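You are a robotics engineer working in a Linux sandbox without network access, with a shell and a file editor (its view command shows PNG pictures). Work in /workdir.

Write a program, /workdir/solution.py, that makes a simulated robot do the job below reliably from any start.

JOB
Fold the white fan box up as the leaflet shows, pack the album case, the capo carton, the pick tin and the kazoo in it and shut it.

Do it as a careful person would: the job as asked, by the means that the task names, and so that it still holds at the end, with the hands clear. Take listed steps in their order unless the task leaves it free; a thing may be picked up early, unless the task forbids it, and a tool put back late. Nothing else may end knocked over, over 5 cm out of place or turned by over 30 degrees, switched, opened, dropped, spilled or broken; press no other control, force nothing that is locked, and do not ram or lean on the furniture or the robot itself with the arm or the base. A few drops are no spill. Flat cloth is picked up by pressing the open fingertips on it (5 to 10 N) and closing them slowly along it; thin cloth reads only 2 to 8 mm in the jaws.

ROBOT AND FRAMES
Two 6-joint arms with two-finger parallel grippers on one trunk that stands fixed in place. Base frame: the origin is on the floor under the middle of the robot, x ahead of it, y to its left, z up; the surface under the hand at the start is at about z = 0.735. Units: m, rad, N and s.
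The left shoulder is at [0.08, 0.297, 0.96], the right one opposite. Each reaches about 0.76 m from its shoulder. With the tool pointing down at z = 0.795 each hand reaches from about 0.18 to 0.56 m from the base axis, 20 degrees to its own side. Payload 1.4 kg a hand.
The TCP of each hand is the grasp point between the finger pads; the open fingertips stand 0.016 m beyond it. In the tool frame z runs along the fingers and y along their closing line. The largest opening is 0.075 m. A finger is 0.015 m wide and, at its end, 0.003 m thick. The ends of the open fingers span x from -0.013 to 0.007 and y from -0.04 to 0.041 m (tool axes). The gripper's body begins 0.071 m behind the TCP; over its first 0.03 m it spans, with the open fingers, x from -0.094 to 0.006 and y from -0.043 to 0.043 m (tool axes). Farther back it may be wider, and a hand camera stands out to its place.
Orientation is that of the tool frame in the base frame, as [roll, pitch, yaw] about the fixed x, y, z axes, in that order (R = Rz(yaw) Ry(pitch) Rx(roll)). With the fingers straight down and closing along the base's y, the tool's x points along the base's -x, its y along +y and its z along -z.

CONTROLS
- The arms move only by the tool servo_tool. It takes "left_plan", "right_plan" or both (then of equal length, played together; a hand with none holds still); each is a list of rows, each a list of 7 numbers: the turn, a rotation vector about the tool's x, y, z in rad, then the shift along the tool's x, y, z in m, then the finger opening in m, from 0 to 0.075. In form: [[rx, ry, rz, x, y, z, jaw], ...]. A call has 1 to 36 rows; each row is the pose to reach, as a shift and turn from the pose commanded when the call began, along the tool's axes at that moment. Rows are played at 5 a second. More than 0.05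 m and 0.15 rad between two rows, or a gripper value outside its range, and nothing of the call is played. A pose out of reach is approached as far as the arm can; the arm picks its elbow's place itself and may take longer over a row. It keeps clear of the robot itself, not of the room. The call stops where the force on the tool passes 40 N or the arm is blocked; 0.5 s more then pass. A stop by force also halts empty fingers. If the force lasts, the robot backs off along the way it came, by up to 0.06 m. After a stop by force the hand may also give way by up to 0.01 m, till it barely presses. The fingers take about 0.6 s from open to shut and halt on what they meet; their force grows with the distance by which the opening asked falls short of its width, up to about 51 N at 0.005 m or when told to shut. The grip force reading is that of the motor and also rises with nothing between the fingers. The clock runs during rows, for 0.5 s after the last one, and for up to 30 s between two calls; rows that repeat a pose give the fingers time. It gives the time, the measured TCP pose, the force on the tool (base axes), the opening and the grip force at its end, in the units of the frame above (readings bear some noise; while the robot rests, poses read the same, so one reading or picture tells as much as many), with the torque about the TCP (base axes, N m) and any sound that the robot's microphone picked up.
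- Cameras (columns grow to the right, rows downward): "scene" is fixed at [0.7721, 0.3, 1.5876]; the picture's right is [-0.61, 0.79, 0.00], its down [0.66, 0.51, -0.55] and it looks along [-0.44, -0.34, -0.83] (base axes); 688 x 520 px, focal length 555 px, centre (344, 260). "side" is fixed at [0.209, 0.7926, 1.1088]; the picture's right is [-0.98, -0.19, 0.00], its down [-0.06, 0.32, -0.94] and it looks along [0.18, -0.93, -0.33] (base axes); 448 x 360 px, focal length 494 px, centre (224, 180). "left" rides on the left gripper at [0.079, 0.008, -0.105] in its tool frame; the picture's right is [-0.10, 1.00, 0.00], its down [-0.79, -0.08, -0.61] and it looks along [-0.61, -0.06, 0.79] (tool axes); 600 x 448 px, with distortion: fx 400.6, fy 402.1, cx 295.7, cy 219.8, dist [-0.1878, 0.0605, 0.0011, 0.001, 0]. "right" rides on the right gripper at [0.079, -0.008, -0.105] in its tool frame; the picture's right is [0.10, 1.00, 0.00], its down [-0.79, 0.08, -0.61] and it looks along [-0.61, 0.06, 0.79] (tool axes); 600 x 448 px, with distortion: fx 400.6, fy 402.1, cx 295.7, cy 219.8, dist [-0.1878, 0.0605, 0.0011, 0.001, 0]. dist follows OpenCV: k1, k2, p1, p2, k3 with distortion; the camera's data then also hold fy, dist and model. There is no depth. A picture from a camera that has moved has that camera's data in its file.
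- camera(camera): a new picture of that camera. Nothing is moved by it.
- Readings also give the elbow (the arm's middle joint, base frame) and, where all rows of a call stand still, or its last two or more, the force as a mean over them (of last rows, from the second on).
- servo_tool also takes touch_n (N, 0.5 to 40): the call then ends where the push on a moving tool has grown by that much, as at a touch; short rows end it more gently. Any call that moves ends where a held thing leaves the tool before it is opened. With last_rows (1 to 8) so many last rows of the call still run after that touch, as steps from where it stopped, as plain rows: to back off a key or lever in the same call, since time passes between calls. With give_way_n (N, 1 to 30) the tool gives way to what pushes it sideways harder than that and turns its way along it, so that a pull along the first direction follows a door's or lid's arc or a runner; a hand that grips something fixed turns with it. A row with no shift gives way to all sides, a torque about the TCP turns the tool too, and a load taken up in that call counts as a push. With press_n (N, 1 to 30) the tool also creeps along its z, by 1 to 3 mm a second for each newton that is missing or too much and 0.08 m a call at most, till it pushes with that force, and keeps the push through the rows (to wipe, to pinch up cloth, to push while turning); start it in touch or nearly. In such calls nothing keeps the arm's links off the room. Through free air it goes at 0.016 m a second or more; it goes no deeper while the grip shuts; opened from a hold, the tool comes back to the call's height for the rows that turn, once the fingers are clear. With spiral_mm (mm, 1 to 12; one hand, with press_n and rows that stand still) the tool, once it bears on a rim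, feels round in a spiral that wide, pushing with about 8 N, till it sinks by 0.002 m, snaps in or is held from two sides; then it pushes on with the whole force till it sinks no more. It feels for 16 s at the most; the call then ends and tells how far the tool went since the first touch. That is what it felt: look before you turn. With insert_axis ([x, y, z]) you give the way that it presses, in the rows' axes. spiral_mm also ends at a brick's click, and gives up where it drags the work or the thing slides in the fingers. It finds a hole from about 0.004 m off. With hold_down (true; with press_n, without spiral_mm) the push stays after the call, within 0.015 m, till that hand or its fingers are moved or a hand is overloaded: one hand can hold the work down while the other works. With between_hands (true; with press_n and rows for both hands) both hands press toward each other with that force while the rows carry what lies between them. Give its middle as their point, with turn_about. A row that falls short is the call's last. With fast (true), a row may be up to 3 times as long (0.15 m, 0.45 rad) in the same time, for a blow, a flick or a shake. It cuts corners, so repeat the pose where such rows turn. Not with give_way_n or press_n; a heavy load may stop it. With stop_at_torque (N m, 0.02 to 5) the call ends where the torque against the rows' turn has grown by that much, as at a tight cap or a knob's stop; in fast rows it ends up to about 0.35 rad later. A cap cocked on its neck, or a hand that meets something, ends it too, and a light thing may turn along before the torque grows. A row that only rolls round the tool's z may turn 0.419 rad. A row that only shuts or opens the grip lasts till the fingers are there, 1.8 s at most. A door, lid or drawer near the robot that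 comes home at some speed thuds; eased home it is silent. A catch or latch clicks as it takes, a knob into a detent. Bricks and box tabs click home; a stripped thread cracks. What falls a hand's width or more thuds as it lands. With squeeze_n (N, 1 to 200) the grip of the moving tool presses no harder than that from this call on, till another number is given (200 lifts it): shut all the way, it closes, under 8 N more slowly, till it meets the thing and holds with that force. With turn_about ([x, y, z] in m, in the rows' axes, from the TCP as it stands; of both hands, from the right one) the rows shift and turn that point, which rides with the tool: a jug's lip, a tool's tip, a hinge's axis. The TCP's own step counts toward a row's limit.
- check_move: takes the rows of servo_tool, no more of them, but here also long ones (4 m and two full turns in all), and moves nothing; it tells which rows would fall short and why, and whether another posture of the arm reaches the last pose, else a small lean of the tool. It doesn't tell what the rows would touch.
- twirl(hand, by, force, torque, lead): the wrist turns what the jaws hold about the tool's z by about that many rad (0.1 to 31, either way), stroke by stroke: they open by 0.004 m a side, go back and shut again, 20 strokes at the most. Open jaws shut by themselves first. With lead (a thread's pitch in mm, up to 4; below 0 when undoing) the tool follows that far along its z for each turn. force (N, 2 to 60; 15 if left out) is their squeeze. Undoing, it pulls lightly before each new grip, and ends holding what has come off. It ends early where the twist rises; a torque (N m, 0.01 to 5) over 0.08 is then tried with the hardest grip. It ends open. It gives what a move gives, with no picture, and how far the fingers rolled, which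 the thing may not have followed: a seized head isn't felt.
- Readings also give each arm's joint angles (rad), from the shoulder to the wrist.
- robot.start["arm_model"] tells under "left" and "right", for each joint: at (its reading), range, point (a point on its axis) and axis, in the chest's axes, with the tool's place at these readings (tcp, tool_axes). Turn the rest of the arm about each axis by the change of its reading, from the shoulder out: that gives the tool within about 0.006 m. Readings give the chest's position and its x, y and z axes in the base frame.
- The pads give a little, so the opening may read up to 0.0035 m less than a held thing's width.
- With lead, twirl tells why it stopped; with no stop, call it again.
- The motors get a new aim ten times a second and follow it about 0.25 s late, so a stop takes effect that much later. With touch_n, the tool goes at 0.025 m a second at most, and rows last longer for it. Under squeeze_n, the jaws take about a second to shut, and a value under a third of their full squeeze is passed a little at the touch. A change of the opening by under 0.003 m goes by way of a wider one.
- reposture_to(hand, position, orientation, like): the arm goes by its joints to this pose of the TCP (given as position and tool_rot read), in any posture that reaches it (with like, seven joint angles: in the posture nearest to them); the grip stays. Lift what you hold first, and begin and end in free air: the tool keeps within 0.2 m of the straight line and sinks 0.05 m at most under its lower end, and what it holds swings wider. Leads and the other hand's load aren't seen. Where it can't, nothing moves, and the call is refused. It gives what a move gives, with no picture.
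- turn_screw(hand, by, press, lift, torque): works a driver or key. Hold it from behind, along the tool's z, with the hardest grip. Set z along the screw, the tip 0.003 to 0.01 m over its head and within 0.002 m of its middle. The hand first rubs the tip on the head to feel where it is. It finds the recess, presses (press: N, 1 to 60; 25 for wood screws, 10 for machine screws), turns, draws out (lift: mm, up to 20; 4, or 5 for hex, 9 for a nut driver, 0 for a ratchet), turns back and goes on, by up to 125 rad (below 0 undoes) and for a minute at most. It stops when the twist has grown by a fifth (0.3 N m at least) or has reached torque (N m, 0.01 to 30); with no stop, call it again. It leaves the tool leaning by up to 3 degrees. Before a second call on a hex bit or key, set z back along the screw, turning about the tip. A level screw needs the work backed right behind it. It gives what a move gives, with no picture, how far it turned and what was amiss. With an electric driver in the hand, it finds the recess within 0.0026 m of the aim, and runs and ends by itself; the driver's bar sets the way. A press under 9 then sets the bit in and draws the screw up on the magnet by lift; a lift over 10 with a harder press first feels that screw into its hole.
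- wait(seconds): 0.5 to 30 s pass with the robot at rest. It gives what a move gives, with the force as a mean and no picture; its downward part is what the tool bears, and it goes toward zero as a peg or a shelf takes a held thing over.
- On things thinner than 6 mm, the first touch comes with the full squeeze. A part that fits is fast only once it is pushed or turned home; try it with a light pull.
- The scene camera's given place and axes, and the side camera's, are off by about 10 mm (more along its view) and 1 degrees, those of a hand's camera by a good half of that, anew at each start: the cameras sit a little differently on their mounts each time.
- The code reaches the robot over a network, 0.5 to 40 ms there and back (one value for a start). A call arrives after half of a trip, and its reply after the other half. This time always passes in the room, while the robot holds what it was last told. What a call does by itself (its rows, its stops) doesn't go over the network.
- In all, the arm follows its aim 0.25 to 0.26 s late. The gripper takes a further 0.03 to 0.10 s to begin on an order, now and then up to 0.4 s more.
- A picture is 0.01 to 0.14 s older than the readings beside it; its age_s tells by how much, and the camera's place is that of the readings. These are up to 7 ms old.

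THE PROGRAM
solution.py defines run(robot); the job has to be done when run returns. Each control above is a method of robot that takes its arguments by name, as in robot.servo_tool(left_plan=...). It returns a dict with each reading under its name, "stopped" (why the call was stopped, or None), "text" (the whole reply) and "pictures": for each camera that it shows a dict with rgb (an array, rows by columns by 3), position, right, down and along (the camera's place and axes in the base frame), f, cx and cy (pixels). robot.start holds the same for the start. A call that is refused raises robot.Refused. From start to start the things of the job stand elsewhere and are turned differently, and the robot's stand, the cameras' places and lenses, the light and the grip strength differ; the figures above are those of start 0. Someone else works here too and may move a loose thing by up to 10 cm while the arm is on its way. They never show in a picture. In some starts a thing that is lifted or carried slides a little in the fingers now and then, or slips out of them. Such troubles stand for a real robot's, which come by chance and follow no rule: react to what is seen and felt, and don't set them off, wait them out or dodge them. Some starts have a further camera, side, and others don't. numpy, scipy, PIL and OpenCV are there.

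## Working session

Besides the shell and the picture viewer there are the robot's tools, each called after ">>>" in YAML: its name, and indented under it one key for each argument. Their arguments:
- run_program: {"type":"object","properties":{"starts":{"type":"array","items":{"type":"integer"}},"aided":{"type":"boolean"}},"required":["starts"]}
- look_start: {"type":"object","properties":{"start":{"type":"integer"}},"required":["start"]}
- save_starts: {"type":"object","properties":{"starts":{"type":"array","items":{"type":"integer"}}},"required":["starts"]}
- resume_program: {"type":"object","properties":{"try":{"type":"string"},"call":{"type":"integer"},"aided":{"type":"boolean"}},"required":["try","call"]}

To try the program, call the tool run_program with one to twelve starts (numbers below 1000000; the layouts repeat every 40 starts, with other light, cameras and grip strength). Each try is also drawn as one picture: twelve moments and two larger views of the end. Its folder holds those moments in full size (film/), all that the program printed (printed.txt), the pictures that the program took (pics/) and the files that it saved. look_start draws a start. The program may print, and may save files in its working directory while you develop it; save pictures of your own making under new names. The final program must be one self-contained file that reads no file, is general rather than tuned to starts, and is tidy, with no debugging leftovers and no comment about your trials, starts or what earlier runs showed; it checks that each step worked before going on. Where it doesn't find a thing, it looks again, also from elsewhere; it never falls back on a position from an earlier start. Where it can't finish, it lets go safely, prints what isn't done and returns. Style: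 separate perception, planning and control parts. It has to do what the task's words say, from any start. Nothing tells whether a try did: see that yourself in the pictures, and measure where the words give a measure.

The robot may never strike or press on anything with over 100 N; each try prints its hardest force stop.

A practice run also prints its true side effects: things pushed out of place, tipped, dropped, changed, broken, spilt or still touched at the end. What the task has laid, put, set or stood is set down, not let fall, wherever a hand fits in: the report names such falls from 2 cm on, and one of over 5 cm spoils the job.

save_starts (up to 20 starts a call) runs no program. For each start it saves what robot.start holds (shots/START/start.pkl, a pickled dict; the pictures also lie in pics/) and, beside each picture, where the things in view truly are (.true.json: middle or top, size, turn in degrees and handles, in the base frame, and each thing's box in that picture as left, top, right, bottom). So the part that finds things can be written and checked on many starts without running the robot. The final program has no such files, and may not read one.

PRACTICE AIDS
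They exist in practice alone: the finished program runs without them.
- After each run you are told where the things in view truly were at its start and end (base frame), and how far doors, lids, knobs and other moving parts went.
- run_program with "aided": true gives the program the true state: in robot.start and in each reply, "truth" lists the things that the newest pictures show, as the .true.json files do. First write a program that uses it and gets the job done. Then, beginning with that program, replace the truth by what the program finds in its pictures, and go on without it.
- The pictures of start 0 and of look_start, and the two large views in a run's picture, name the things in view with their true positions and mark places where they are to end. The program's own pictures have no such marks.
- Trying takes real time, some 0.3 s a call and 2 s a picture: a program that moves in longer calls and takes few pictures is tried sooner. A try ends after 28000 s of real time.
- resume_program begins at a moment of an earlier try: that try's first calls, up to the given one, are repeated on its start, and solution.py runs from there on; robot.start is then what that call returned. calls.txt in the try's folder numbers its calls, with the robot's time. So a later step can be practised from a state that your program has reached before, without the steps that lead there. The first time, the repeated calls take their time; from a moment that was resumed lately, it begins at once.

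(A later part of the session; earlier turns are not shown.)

```bash
cd /workdir; wc src/*.py dev/harness.py; cat src/a_geometry.py src/b_arm.py src/c_box.py
```

```text
   154    632   4820 src/a_geometry.py
   134   1047   7496 src/b_arm.py
   116    703   6049 src/c_box.py
   445   2610  22031 src/e_vision.py
   110    795   6692 src/f_room.py
    94    435   4174 src/g_tracker.py
   111    619   4628 src/h_ways.py
   596   2998  25781 src/i_styles.py
   267   1849  15396 src/j_planner.py
   149    779   7627 src/k_control.py
   241   1194  11556 src/l_worker.py
   286   1238  14568 src/m_job.py
    96    551   7320 dev/harness.py
  2799  15450 138138 total
"""Folds the white fan box, packs the four goods into it and shuts it.

Lengths are in mm, forces in N, joint angles in rad and all other angles in degrees.
The box frame has its origin on the table under the middle of the box's base, u (x) toward the far side wall,
v (y) toward the front wall and z up.

Parts: geometry, models (arm, box, goods), perception, planning, control, skills and the job itself.
"""
import itertools
import re
from dataclasses import dataclass, field, replace

import cv2
import numpy as np
from scipy.ndimage import gaussian_filter1d, maximum_filter1d
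from scipy.spatial.transform import Rotation

# ======================================================================================================================
# Geometry
# ======================================================================================================================

X, Y, Z = np.eye(3)
TABLE_Z = 735.0


class Unfinished(Exception):
    """A step of the job could not be done."""


def sin(degrees):
    return np.sin(np.radians(degrees))


def cos(degrees):
    return np.cos(np.radians(degrees))


def angle_of(x, y):
    return np.degrees(np.arctan2(y, x))


def wrap(degrees, period=360):
    return (degrees + period / 2) % period - period / 2


def length(vector):
    return float(np.linalg.norm(vector))


def unit(vector):
    return np.asarray(vector, float) / max(length(vector), 1e-9)


def cross(a, b):
    return np.array([a[1] * b[2] - a[2] * b[1], a[2] * b[0] - a[0] * b[2], a[0] * b[1] - a[1] * b[0]])


def rotation(vector):
    """The matrix of a rotation vector in rad."""
    x, y, z = vector
    size = (x * x + y * y + z * z) ** 0.5
    skew = np.array([[0.0, -z, y], [z, 0.0, -x], [-y, x, 0.0]])
    if size < 1e-9:
        return np.eye(3) + skew
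    return np.eye(3) + np.sin(size) / size * skew + (1 - np.cos(size)) / size ** 2 * skew @ skew


def rotation_vector(matrix):
    return Rotation.from_matrix(matrix).as_rotvec()


def turn(axis, degrees):
    return rotation(np.radians(degrees) * np.asarray(axis, float))


def pose(matrix=np.eye(3), position=(0, 0, 0)):
    result = np.eye(4)
    result[:3, :3], result[:3, 3] = matrix, position
    return result


def poses_about(axis, angles, position=(0, 0, 0)):
    """Frames turned about the axis with this number, for an array of angles in rad."""
    first, second = (axis + 1) % 3, (axis + 2) % 3
    result = np.zeros(np.shape(angles) + (4, 4))
    result[..., first, first] = result[..., second, second] = np.cos(angles)
    result[..., second, first] = np.sin(angles)
    result[..., first, second] = -result[..., second, first]
    result[..., axis, axis] = result[..., 3, 3] = 1
    result[..., :3, 3] = position
    return result


def inverse(frame):
    return pose(frame[:3, :3].T, -frame[:3, :3].T @ frame[:3, 3])


def apply(frames, points):
    """Points of a frame, or of each of an array of frames, in the frame outside."""
    origins = frames[..., :3, 3]
    return points @ np.swapaxes(frames[..., :3, :3], -1, -2) + (origins[..., None, :] if np.ndim(points) > 1 else origins)


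def within(frames, points):
    """The reverse of apply."""
    return (points - frames[..., None, :3, 3]) @ frames[..., :3, :3]


def shifted(frame, shift):
    """The frame moved along the base axes."""
    return pose(frame[:3, :3], frame[:3, 3] + shift)


def hinged(point, axis, degrees):
    """The motion about an axis through a point."""
    matrix = turn(axis, degrees)
    return pose(matrix, point - matrix @ point)


def on_table(places):
    """The frame, or the frames, for x, y and yaw."""
    places = np.asarray(places, float)
    return poses_about(2, np.radians(places[..., 2]), places * [1, 1, 0] + TABLE_Z * Z)


def place_of(frame):
    """x, y and yaw of a frame."""
    return np.array([frame[0, 3], frame[1, 3], angle_of(frame[0, 0], frame[1, 0])])


def between(first, second, share):
    step = rotation_vector(first[:3, :3].T @ second[:3, :3])
    return pose(first[:3, :3] @ rotation(share * step), first[:3, 3] + share * (second[:3, 3] - first[:3, 3]))


def separation(first, second):
    """Distance and angle between two poses."""
    trace = np.trace(first[:3, :3].T @ second[:3, :3])
    return length(second[:3, 3] - first[:3, 3]), np.degrees(np.arccos(np.clip((trace - 1) / 2, -1, 1)))


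def corners(low, high):
    return grid(*zip(low, high))


def block_distance(points, low, high):
    """Signed distance of points from a block along the axes."""
    outside = np.maximum(np.asarray(low) - points, points - np.asarray(high))
    return np.linalg.norm(np.maximum(outside, 0), axis=-1) + np.minimum(outside.max(-1), 0)


def grid(*axes):
    """All combinations of the values, as rows."""
    return np.stack(np.meshgrid(*axes, indexing="ij"), -1).reshape(-1, len(axes)).astype(float)
from a_geometry import *
# ======================================================================================================================
# Model of the arms
# ======================================================================================================================

HANDS = ("left", "right")
SIDE = {"left": 1.0, "right": -1.0}
OTHER = {"left": "right", "right": "left"}
ARM_BASE = {hand: np.array([60.0, 300.0 * SIDE[hand], 960.0]) for hand in HANDS}
SHOULDER, UPPER_ARM, FOREARM, FOREARM_OFFSET, WRIST = 20.0, 264.0, 245.0, 60.0, 73.7
TOOL_OFFSET = np.array([44.0, 0.0, 166.8])
JOINT_LOW = np.array([-2.583, -1.536, 0.035, -1.536, 0.035, -2.059])
JOINT_HIGH = np.array([3.019, 2.059, 3.054, 1.536, 3.107, 2.059])
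WIDEST = 75.0
TIP_Z = 16.0
FINGER_SECTIONS = np.array([(16, -8, 3), (-11, -27, 7.6), (-37, -48, 19), (-55, -85, 24)])   # z, least x, thickness

BORNE_MASSES = np.triu(np.ones((6, 6)))[:, 1:] * [1.3, 0.9, 0.45, 0.4, 0.55]  # kg of each link that each joint bears
JOINT_FLEX = np.radians([0.02, 0.02, 0.14, 0.14, 0.14, 0.14]) / 1000      # rad for each N mm that the readings miss
JOINT_GIVE = JOINT_FLEX + 1e-3 / np.array([80, 80, 80, 12, 12, 10])       # rad for each N mm in all

# Blocks that hold the arm's bodies: link, lower corner, upper corner.
ARM_BLOCKS = (
    ("tool", (-94, -50, -100), (6, 50, -71)), ("tool", (-78, -34, -145), (-10, 34, -100)),
    ("tool", (70, -22, -130), (100, 22, -100)), ("roll", (-30, -30, -30), (30, 30, 30)),
    ("wrist", (-75, -30, 40), (-30, 30, 105)), ("wrist", (-30, -35, -30), (30, 35, 40)),
    ("forearm", (-90, -33, 0), (-30, 33, 245)), ("upper arm", (-35, -40, -30), (35, 40, 300)))
MOUNTING_PLATE = ((-120, -456, 793), (175, 456, 858))
LEFT_TURRET = ((0, 238, 858), (100, 362, 1075))


class Posture:
    """An arm at given joint angles, or at each of an array of them: its links, its joints' places and their axes."""

    def __init__(self, hand, joints):
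        self.hand, self.joints = hand, joints
        side = SIDE[hand]
        turret = poses_about(2, -side * joints[..., 0], ARM_BASE[hand])
        upper_arm = turret @ poses_about(1, joints[..., 1], SHOULDER * X)
        forearm = upper_arm @ poses_about(1, joints[..., 2], UPPER_ARM * Z)
        wrist = forearm @ poses_about(1, joints[..., 3], FOREARM * Z - FOREARM_OFFSET * X)
        roll = wrist @ poses_about(0, -side * (joints[..., 4] - np.pi / 2), WRIST * Z)
        self.tool = roll @ poses_about(2, -side * joints[..., 5]) @ pose(position=TOOL_OFFSET)
        self.links = {"upper arm": upper_arm, "forearm": forearm, "wrist": wrist, "roll": roll, "tool": self.tool}
        chain = ((turret, 2, -side), (upper_arm, 1, 1), (forearm, 1, 1), (wrist, 1, 1), (roll, 0, -side), (roll, 2, -side))
        self.places = np.stack([frame[..., :3, 3] for frame, _, _ in chain], -2)
        self.axes = np.stack([sign * frame[..., :3, axis] for frame, axis, sign in chain], -2)

    def tool_motions(self):
        """Speed and spin of the TCP, a row for each joint."""
        return np.concatenate([np.cross(self.axes, self.tool[..., None, :3, 3] - self.places), self.axes], -1)

    def torques(self, wrench):
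        """What the joints bear when the tool pushes with this force and moment about the TCP."""
        return (self.tool_motions() @ wrench[..., None])[..., 0]

    def weight_torques(self):
        """The torque of the arm's own weight on each joint, in N m."""
        places = self.places
        hand = places[..., 4:5, :] + self.tool[..., None, :3, 2] * [[20], [80]]
        centres = np.concatenate([(places[..., 1:4, :] + places[..., 2:5, :]) / 2, hand], -2)
        levers = BORNE_MASSES @ centres - BORNE_MASSES.sum(1)[:, None] * places
        return 9.81e-3 * (self.axes[..., 1] * levers[..., 0] - self.axes[..., 0] * levers[..., 1])

    def friction_band(self):
        """How far each joint stays behind its command."""
        return np.radians([0.26, 0.17, 0.55, 0.35, 0.42, 0.46] + np.abs(self.weight_torques()) * [0, 0.08, 0, 0, 0, 0])


def joints_for(hand, tool):
    """Joint angles for a tool pose, or for an array of them. Beyond the arm's reach the elbow passes its limit."""
    side, axes = SIDE[hand], tool[..., :3, :3]
    centre = tool[..., :3, 3] - axes @ TOOL_OFFSET - ARM_BASE[hand]
    heading = np.arctan2(centre[..., 1], centre[..., 0])
    axes = poses_about(2, -heading)[..., :3, :3] @ axes
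    pitch = np.arctan2(axes[..., 0, 2], axes[..., 2, 2]) % (2 * np.pi)
    swing = np.arcsin(np.clip(axes[..., 1, 2], -1, 1))
    roll = np.arctan2(axes[..., 1, 0], axes[..., 1, 1])
    out = np.hypot(centre[..., 0], centre[..., 1]) - SHOULDER - WRIST * np.sin(pitch)
    up = centre[..., 2] - WRIST * np.cos(pitch)
    forearm = np.hypot(FOREARM, FOREARM_OFFSET)
    cosine = (out ** 2 + up ** 2 - UPPER_ARM ** 2 - forearm ** 2) / (2 * UPPER_ARM * forearm)
    bend = np.arccos(np.clip(cosine, -1, 1))
    lift = np.arctan2(out, up) - np.arctan2(forearm * np.sin(bend), UPPER_ARM + forearm * np.cos(bend))
    elbow = bend + np.arctan2(FOREARM_OFFSET, FOREARM) - np.maximum(0, cosine - 1)
    return np.stack([-side * heading, lift, elbow, pitch - lift - elbow, np.pi / 2 + side * swing, -side * roll], -1)


def reach_margin(joints):
    """About how many mm the tool can go on before a joint comes to its limit or the arm is stretched."""
    bend = joints[..., 2] - np.arctan2(FOREARM_OFFSET, FOREARM)
    limits = np.minimum(joints - JOINT_LOW, JOINT_HIGH - joints).min(-1)
    return np.minimum(200 * (limits - 0.03), np.where(bend > 0, 64 * bend ** 2, 129 * bend) - 4)


def finger_points(opening, sign, heights=FINGER_SECTIONS[:, 0]):
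    """Corners of one finger, a blade that widens from its tip, in the tool frame."""
    backs, thicknesses = (np.interp(-heights, -FINGER_SECTIONS[:, 0], FINGER_SECTIONS[:, k]) for k in (1, 2))
    return np.array([(x, sign * (opening / 2 + y), z) for z, back, thickness in zip(heights, backs, thicknesses)
                     for x in (6, back) for y in (0, thickness)], float)


def hand_blocks(opening):
    """Blocks that hold a gripper from the roots of its fingers on, in the tool frame."""
    roots = ((-94, -opening / 2 - 27, -90), (-22, opening / 2 + 27, -54))
    return [roots] + [(low, high) for link, low, high in ARM_BLOCKS if link == "tool"]


def block_points(low, high, spacing):
    """Points on the edges of a block."""
    points = grid(*(np.linspace(a, b, 2 + int((b - a) / spacing)) for a, b in zip(low, high)))
    return points[(np.isclose(points, low) | np.isclose(points, high)).sum(1) > 1]


BLOCK_POINTS = [block_points(low, high, 40) for _, low, high in ARM_BLOCKS]


def arm_distance(first, second):
    """The gap between two arms, for a pair of postures or for each of an array of pairs."""
    gaps = []
    for one, other in ((first, second), (second, first)):
        cloud = np.concatenate([apply(one.links[block[0]], points) for block, points in zip(ARM_BLOCKS, BLOCK_POINTS)], -2)
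        gaps += [block_distance(within(other.links[link], cloud), low, high).min(-1) for link, low, high in ARM_BLOCKS]
    return np.min(gaps, 0)


HAND_CLOUD = np.vstack([*BLOCK_POINTS[:3], grid([-4], (-40, 40), (TIP_Z, -30))])


def body_distance(tools):
    """The gap from a hand to the plate that the arms stand on and to their turrets."""
    points = apply(tools, HAND_CLOUD)
    points[..., 1] = np.abs(points[..., 1])
    return np.minimum(block_distance(points, *MOUNTING_PLATE), block_distance(points, *LEFT_TURRET)).min(-1)
from a_geometry import *
# ======================================================================================================================
# Model of the box
# ======================================================================================================================

CARD = 2.6
SIDE_CREASE, END_CREASE, EAR_CREASE = 91.5, 81.5, 78.2
LID_CREASE, WING_CREASE, FLAP_CREASE = -135.2, 86.8, -287.8
WALL_HEIGHT = 53.4


@dataclass
class Panel:
    """One stiff part of the blank. Its outline is given as the blank lies flat."""
    name: str
    parent: str
    crease: tuple          # a point on the crease
    outward: tuple         # from the crease into the panel
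    outline: list          # counter-clockwise
    creases: tuple = ()    # for each side of the outline that is a crease: its number and the panel that turns on it
    holes: list = field(default_factory=list)

    def __post_init__(self):
        self.outline = np.array(self.outline, float)
        self.pivot = np.array([*self.crease, CARD / 2])
        self.axis = cross(np.array([*self.outward, 0.0]), Z)
        hull = cv2.convexHull(self.outline.astype(np.float32))[:, 0].astype(float)
        sides = np.roll(hull, -1, 0) - hull
        self.normals = np.column_stack([sides[:, 1], -sides[:, 0]]) / np.linalg.norm(sides, axis=1)[:, None]
        self.limits = (self.normals * hull).sum(1)

    def covers(self, points, margin=0.0):
        return (points[..., :2] @ self.normals.T < self.limits + margin).all(-1)

    def mirrored(self, across_u, names):
        """The panel's twin on the other side of the v axis or of the u axis."""
        flip = np.array([-1, 1] if across_u else [1, -1])
        count = len(self.outline)
        return Panel(self.name.replace(*names), self.parent.replace(*names), self.crease * flip, self.outward * flip,
                     (self.outline * flip)[::-1],
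                     tuple(((count - 2 - k) % count, name.replace(*names)) for k, name in self.creases))


def symmetric(half):
    """An outline from its half at u > 0."""
    return half + [(-u, v) for u, v in reversed(half)]


def make_panels():
    """The panels, each after the one it hangs on. The base and the back wall both turn on the back crease."""
    slots = [[(a, 72.1), (a, 76.5), (b, 76.5), (b, 72.1)] for a, b in ((32.1, 68.9), (-68.9, -32.1))]
    side = Panel("far wall", "base", (SIDE_CREASE, 0), (1, 0),
                 [(SIDE_CREASE, -78), (144.7, -78), (144.7, 78), (SIDE_CREASE, 78)],
                 ((0, "far back ear"), (2, "far front ear"), (3, "far wall")))
    front_ear = Panel("far front ear", "far wall", (0, EAR_CREASE), (0, 1),
                      [(94.9, EAR_CREASE), (143, EAR_CREASE), (142.4, 118.7), (132.9, 137.6), (94.9, 137.9)],
                      ((0, "far front ear"),))
    wing = Panel("far wing", "lid", (WING_CREASE, 0), (1, 0),
                 [(WING_CREASE, -280), (131.7, -263), (131.7, -190), (129.2, -184), (122.6, -171.5), (113, -157),
                  (104.7, -148.3), (94, -141.6), (WING_CREASE, -140.8)], ((8, "far wing"),))
    far_half = [side, front_ear, front_ear.mirrored(False, ("front", "back")), wing]
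    middle = [
        Panel("base", "", (0, -END_CREASE), (0, 1), symmetric([(SIDE_CREASE, -END_CREASE), (SIDE_CREASE, END_CREASE)]),
              ((0, "far wall"), (1, "front wall"), (2, "near wall"), (3, "back wall")), slots),
        Panel("front wall", "base", (0, END_CREASE), (0, 1), symmetric([(93, END_CREASE), (93, 134.5)]),
              ((1, "wall top"), (3, "front wall"))),
        Panel("wall top", "front wall", (0, 134.5), (0, 1), symmetric([(89, 134.5), (89, 141.5)]),
              ((1, "inner wall"), (3, "wall top"))),
        Panel("inner wall", "wall top", (0, 141.5), (0, 1),
              symmetric([(89, 141.5), (86, 192), (67, 192), (65, 195), (36, 195), (34, 192)]), ((11, "inner wall"),)),
        Panel("back wall", "", (0, -END_CREASE), (0, -1), symmetric([(91.5, LID_CREASE), (91.5, -END_CREASE)]),
              ((1, "back wall"), (3, "lid"))),
        Panel("lid", "back wall", (0, LID_CREASE), (0, -1), symmetric([(87.5, FLAP_CREASE), (87.5, LID_CREASE)]),
              ((0, "far wing"), (1, "lid"), (2, "near wing"), (3, "flap"))),
        Panel("flap", "lid", (0, FLAP_CREASE), (0, -1), symmetric([(71, -332), (82, FLAP_CREASE)]), ((1, "flap"),))]
    return {panel.name: panel for panel in middle + far_half + [p.mirrored(True, ("far", "near")) for p in far_half]}


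PANELS = make_panels()


def panel_frames(box, folds):
    """Where each panel is, for the box frame and the fold angles by name."""
    frames = {"": box}
    for name, panel in PANELS.items():
        frames[name] = frames[panel.parent] @ hinged(panel.pivot, panel.axis, folds.get(name, 0.0))
    del frames[""]
    return frames


def lineage(name):
    """The panels whose folding moves this one."""
    return [name] + lineage(PANELS[name].parent) if name else []


def outline_samples(outline, spacing):
    """Points along a closed outline, their outward normals and the number of the side of each."""
    points, normals, sides = [], [], []
    for number, (start, end) in enumerate(zip(outline, np.roll(outline, -1, 0))):
        count = int(length(end - start) / spacing)
        direction = unit(end - start)
        for share in (np.arange(count) + 0.5) / max(count, 1):
            points.append([*(start + share * (end - start)), 0])
            normals.append([direction[1], -direction[0], 0])
            sides.append(number)
    return np.array(points), np.array(normals), np.array(sides)


def card_points(folds, left_out=()):
    """Points on the edges of the panels, in the box frame, but for those that turn with the ones left out."""
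    return np.vstack([apply(frame, RIMS[name]) for name, frame in panel_frames(np.eye(4), folds).items()
                      if not set(left_out) & set(lineage(name))])


RIMS = {name: np.vstack([outline_samples(panel.outline, 20)[0], np.pad(panel.outline, ((0, 0), (0, 1)))])
        for name, panel in PANELS.items()}
```

```bash
cd /workdir; cat src/m_job.py
```

```text
from l_worker import *
# ======================================================================================================================
# Skills: folding
# ======================================================================================================================

STANDING = {"far wall": 70, "near wall": 66, "far wing": 83, "near wing": 83, "flap": 56}


class BoxFolder(Worker):
    def angle(self, name):
        return self.tracker.folds[name]

    def lift(self, task, name):
        """Raises a flat or nearly flat panel by some degrees."""
        lifter, = self.get_ready(task)
        angle = self.angle(name)
        self.foresee({name: (angle + 12, 4)}, {name: (angle, 2)}, {name: (angle + 24, 5)}, shift=5)
        if angle < 5:
            lifter = self.lift_flat(lifter)
        else:
            squeeze, press, pull = lifter.loads(angle)
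            self.do((lifter, lifter.take_raised_edge(angle, press, pull)), squeeze=squeeze)
            self.await_grip(lifter, 3)
            self.do((lifter, lifter.further_swing(angle) + [Way(rows=12)]))
        self.do((lifter, lifter.let_go()), squeeze=FULL_SQUEEZE)
        self.look(lifter.hand)
        return self.angle(name) > angle + 4

    def felt(self, part, contact):
        """Where a point of a hand is in the plane of its stance."""
        return part.stance.locate(inverse(self.tracker.box) @ self.rig.measured(part.hand), contact)

    def lift_flat(self, lifter):
        outer = lifter.outer(lifter.opening)
        self.do((lifter, lifter.touch_edge()), squeeze=FULL_SQUEEZE)
        for by in (5, 10, 15):
            if self.felt(lifter, outer)[0] > lifter.reach - 1.5:
                self.do((lifter, lifter.nudge_edge(by)))
        self.do((lifter, lifter.take_flat_edge(self.felt(lifter, outer)[0])), squeeze=lifter.SQUEEZE)
        width = self.rig.width(lifter.hand)
        if self.await_grip(lifter, lifter.SQUEEZE - 5) and width > lifter.reach:
            width = self.rig.width(lifter.hand)
            lifter = lifter.moved(self.felt(lifter, lifter.outer(width))[0] - lifter.reach)
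            self.do((lifter, lifter.first_swing(width) + [Way(rows=12)]))
        return lifter

    def bend(self, task, name):
        """Bends a raised panel over so far that it stays up."""
        bender, = self.get_ready(task)
        angle, is_wall = self.angle(name), "wall" in name
        self.foresee({name: (77 if is_wall else 65, 6)}, {name: (angle, 3)}, {name: (52, 7)})
        self.do((bender, bender.take_raised_edge(angle, 11, 1) + bender.stand_up(angle)), squeeze=8)
        self.do((bender, bender.pinch()), squeeze=30)
        self.await_grip(bender, 15)
        self.do((bender, bender.bend()), squeeze=40)
        self.rig.wait(10 if is_wall else 2)
        self.do((bender, bender.let_go()), squeeze=FULL_SQUEEZE)
        self.look(bender.hand)
        return self.angle(name) > angle + 4

    def overfold(self, task, name):
        folder, = self.get_ready(task)
        angle = self.angle(name)
        self.foresee({name: (89, 6)}, {name: (angle, 3)}, {name: (112, 8)})
        self.do((folder, folder.close_in()), squeeze=9)
        if self.await_grip(folder, 6) and self.rig.width(folder.hand) > 35:
            width = self.rig.arms[folder.hand].jaw = self.rig.width(folder.hand)
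            folder = folder.moved(self.felt(folder, folder.outer(width))[0] - 1.5)
            self.do((folder, folder.fold_over(1.5 - width)), squeeze=FULL_SQUEEZE)
            self.rig.wait(6)
        self.do((folder, folder.let_go()), squeeze=FULL_SQUEEZE)
        self.look(folder.hand)
        return self.angle(name) > angle + 4

    def stand_panel_up(self, name):
        """One move toward a standing side wall, wing or flap. Tells whether it stands."""
        tasks, angle = self.planner.stages[name], self.angle(name)
        phase = int(np.searchsorted((30, 55)[:len(tasks) - 1], angle))
        self.make_room(name, tasks[phase:])
        (self.lift, self.bend, self.overfold)[phase](tasks[phase], name)
        return self.angle(name) > STANDING[name]

    def fold_ear(self, name):
        self.make_room(name, self.planner.stages[name])
        sweeper, holder = self.get_ready(self.planner.stages[name][0])
        angle, wall = self.angle(name), PANELS[name].parent
        lean = self.angle(wall)
        behind = sweeper.get_behind(angle, lean)
        self.foresee({name: (83, 6), wall: (lean - 2, 5)}, *({name: (a, 9)} for a in (angle, 30, 57, 105)))
        self.do((holder, holder.press()), (sweeper, behind[:1]))
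        self.do((sweeper, behind + sweeper.sweep(angle, lean)))
        self.rig.wait(7)
        self.do((sweeper, sweeper.let_go(lean)))
        if name == "far front ear":
            self.do((sweeper, sweeper.right_wall(lean)))
        self.do((holder, holder.let_go()))
        self.look(sweeper.hand, holder.hand)
        if self.angle(name) < 74:
            self.failed.append(sweeper)
        return self.angle(name) >= 74

    def hold_near_wall(self, holder):
        """Returns the holder for the wall as it stands, and its pose in the box frame."""
        holder = holder.for_folds(self.tracker.folds)
        self.pinch(holder)
        return holder, inverse(self.tracker.box) @ self.rig.aimed(holder.hand).tool

    def raise_front_wall(self, stage):
        self.make_room(stage, self.planner.stages[stage])
        scooper, holder = self.get_ready(self.planner.stages[stage][0])
        holder, held = self.hold_near_wall(holder)
        grip = self.grip_on_box(holder)
        self.foresee({"front wall": (45, 7), "wall top": (2, 2), "inner wall": (2, 2)},
                     {"front wall": (0, 3)}, {"front wall": (22, 9)}, shift=6)
        self.do((holder, holder.roll(held)))
        self.do((scooper, scooper.reach_under()))
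        self.do((holder, holder.press(held, 3, 6)), (scooper, [scooper.at_angle(18, rows=6)]))
        self.follow(holder, grip)
        self.do((scooper, scooper.raise_wall() + [Way(rows=15)]))
        self.follow(holder, grip)
        self.do((scooper, scooper.let_go()))
        self.do((holder, holder.let_go()))
        self.look(scooper.hand, holder.hand)
        return self.angle("front wall") > 25

    def crease_wall_top(self, stage):
        self.make_room(stage, self.planner.stages[stage])
        creaser, holder = self.get_ready(self.planner.stages[stage][0])
        holder, held = self.hold_near_wall(holder)
        self.do((holder, holder.press(held, 3, 4)))
        if not self.look(creaser.hand):
            return False
        grip, angle = self.grip_on_box(holder), self.angle("front wall")
        self.foresee(*({"front wall": (12, 6), "wall top": (top, 8), "inner wall": (inner, 4 + inner / 4)}
                       for top, inner in ((62, 2), (5, 50), (20, 2))))
        self.do((creaser, creaser.press_flat(angle)))
        self.do((creaser, creaser.pinch()), squeeze=30)
        self.await_grip(creaser, 15)
        self.do((creaser, creaser.bend()), squeeze=40)
        self.rig.wait(8)
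        self.follow(holder, grip)
        self.do((creaser, creaser.let_go()), squeeze=FULL_SQUEEZE)
        self.do((holder, holder.let_go()))
        self.look(creaser.hand, holder.hand)
        return self.angle("wall top") > 42

    def roll_inner_wall(self):
        roller, holder = self.get_ready(self.planner.stages["inner wall"][0])
        holder, held = self.hold_near_wall(holder)
        self.do((holder, holder.press(held, 3, 4)))
        if not self.look(roller.hand):
            return
        front, top, inner = (self.angle(name) for name in ("front wall", "wall top", "inner wall"))
        rolled = {"front wall": (91, 2), "wall top": (76, 5), "inner wall": (102, 5), "far wall": (87, 4), "near wall": (88, 2),
                  "far front ear": (88, 2), "near front ear": (88, 2)}
        self.foresee(rolled, *({"front wall": (48, 9), "wall top": (55, 8), "inner wall": (inner, 12), "far wall": (77, 4),
                                "near wall": (77, 4), "far front ear": (80, 4), "near front ear": (80, 4)} for inner in (5, 30, 60)),
                     {"front wall": (12, 6), "wall top": (75, 12), "inner wall": (2, 4), "far wall": (73, 4), "near wall": (77, 4),
                      "far front ear": (80, 4), "near front ear": (80, 4)})
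        self.do((roller, roller.get_behind(front, top, inner) + roller.raise_wall(front, 55, inner)))
        self.do((holder, holder.press(held, 93 - holder.angle, 5)))
        grip = self.grip_on_box(holder)
        self.do((roller, roller.raise_wall(55, 90, inner)))
        for force in (10, 12, 14, 16):
            self.follow(holder, grip)
            self.do((roller, roller.ease() + roller.press_in(force)))
            if self.felt(roller, roller.tip(-22))[1] < 40:
                self.do((roller, roller.descend()))
                self.follow(holder, grip)
                self.do((holder, [Way(pushes=[], rows=2), Way(jaw=14, rows=3)]))
                self.do((roller, roller.seat()))
                break
        self.do((roller, roller.let_go()))
        self.do((holder, holder.for_folds({"near wall": 89}).let_go()))
        self.look(roller.hand, holder.hand)

    def lock_front(self, stage):
        """Rolls the inner wall in and presses its tabs into their slots, which is heard."""
        tasks = self.planner.stages[stage]
        self.make_room(stage, tasks)
        self.rig.heard = ""
        if self.is_rolled():
            seater, = self.get_ready(tasks[1])
            self.tracker.unsettle(6, 2)
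            self.do((seater, seater.straddle() + seater.seat() + seater.let_go()))
        else:
            self.roll_inner_wall()
        if "click" not in self.rig.heard and self.is_rolled():
            presser, = self.get_ready(tasks[2])
            self.do((presser, presser.press(20) + presser.let_go()))
        if "click" in self.rig.heard:
            self.foresee({name: (TRAY[name], 1) for name in ("front wall", "wall top", "inner wall")}, shift=2)
        return "click" in self.rig.heard

    def is_rolled(self):
        return sum(map(self.angle, ("front wall", "wall top", "inner wall"))) > 245

    def fold_back_wall(self, stage):
        self.make_room(stage, self.planner.stages[stage])
        tilter, holder = self.get_ready(self.planner.stages[stage][0])
        self.foresee({"base": (36, 5)}, {"base": (0, 2)}, {"base": (18, 7)}, shift=6)
        self.do((holder, holder.press()), (tilter, tilter.touch()))
        self.do((tilter, tilter.tilt()))
        self.rig.wait(6)
        self.do((tilter, tilter.let_go()))
        self.do((holder, [holder.at(2), Way(shifted(holder.at(75).tool, -80 * Y))]))
        self.look("scene", holder.hand)
        return self.angle("base") > 22

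    def set_tray_down(self, stage):
        self.make_room(stage, self.planner.stages[stage])
        leveller, = self.get_ready(self.planner.stages[stage][0])
        angle = self.angle("base")
        self.foresee({"base": (0, 0.3), "back wall": (34, 5)}, {"base": (angle, 4), "back wall": (0, 0.3)}, shift=8)
        self.do((leveller, leveller.push_down(angle)))
        self.look("scene", leveller.hand)
        return self.angle("base") < 5

    def shut_lid(self, stage):
        self.make_room(stage, self.planner.stages[stage])
        tucker, pusher = self.get_ready(self.planner.stages[stage][0])
        wall = self.angle("back wall")
        self.foresee({"back wall": (89, 2), "lid": (92, 2), "flap": (87, 2), "far wing": (90, 2), "near wing": (90, 2)},
                     *({"back wall": (back, 8), "lid": (lid, 10), "flap": (66, 8)} for back, lid in ((45, 5), (50, 45), (75, 75))))
        self.do((tucker, tucker.hold()), (pusher, [pusher.hover(wall), pusher.behind(wall, 35, stride=20)]))
        self.do((pusher, pusher.raise_lid(wall)), (tucker, tucker.brace()))
        self.do((tucker, tucker.stand_back()))
        self.do((pusher, [pusher.lower(55)]))
        for v, push in ((84, 2), (76, 5), (68, 5.5)):
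            self.do((tucker, [tucker.before_flap(v, 88, (-push, -0.2 * push), rows=4)]),
                    (pusher, [pusher.lower(55, (0.8 * push, -3.5 - 0.3 * push))]))
        for lid, z, press in ((61, 80, 7), (67, 72, 8), (73, 68, 10), (79, 68, 12)):
            self.do((tucker, [tucker.before_flap(67, z, (-5.5, 0), rows=4)]), (pusher, [pusher.lower(lid, (4.5, -press))]))
        self.do((tucker, tucker.withdraw()), (pusher, [pusher.lower(82, (0, -6))]))
        self.do((pusher, pusher.press_shut() + [Way(rows=12)]))
        self.do((pusher, [Way(pushes=[]), raised(pusher.press_shut()[0], 110)]))
        self.look("scene", pusher.hand)
        return self.angle("lid") > 85


# ======================================================================================================================
# The job
# ======================================================================================================================

class Job(BoxFolder):
    def __init__(self, robot):
        super().__init__(robot)
        self.steps = None

    def list_steps(self):
        walls = sorted(WALLS_UP, key=lambda name: -self.planner.rate(self.planner.stages[name], self.tracker.belief["box"]))
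        self.planner.stages = {name: self.planner.stages[name] for name in (*walls, *self.planner.stages)}
        return ([(name, self.stand_panel_up, 12) for name in walls] + [(name, self.fold_ear, 5) for name in EARS]
                + [("front wall", self.raise_front_wall, 4), ("wall top", self.crease_wall_top, 4)]
                + [("inner wall", self.lock_front, 8), ("back wall", self.fold_back_wall, 4)]
                + [(name, self.stand_panel_up, 12) for name in ("near wing", "far wing", "flap")]
                + [("tray", self.set_tray_down, 4), ("lid", self.shut_lid, 3)])

    def insist(self, name, skill, tries):
        """Repeats a skill until it tells that its step is done."""
        for _ in range(tries):
            try:
                if skill(name):
                    return
            except Interrupted:
                self.failed += self.busy
                self.back_off()
                self.look("scene", *HANDS)
        raise Unfinished(f"the step with the {name} didn't succeed")

    def work(self):
        if self.steps is None:
            self.survey()
            self.steps = self.list_steps()
        while self.steps:
            self.insist(*self.steps[0])
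            del self.steps[0]
        self.go_to({})


def run(robot):
    job = Job(robot)
    try:
        job.work()
    except Unfinished as reason:
        print(f"Stopped: {reason}.")
```

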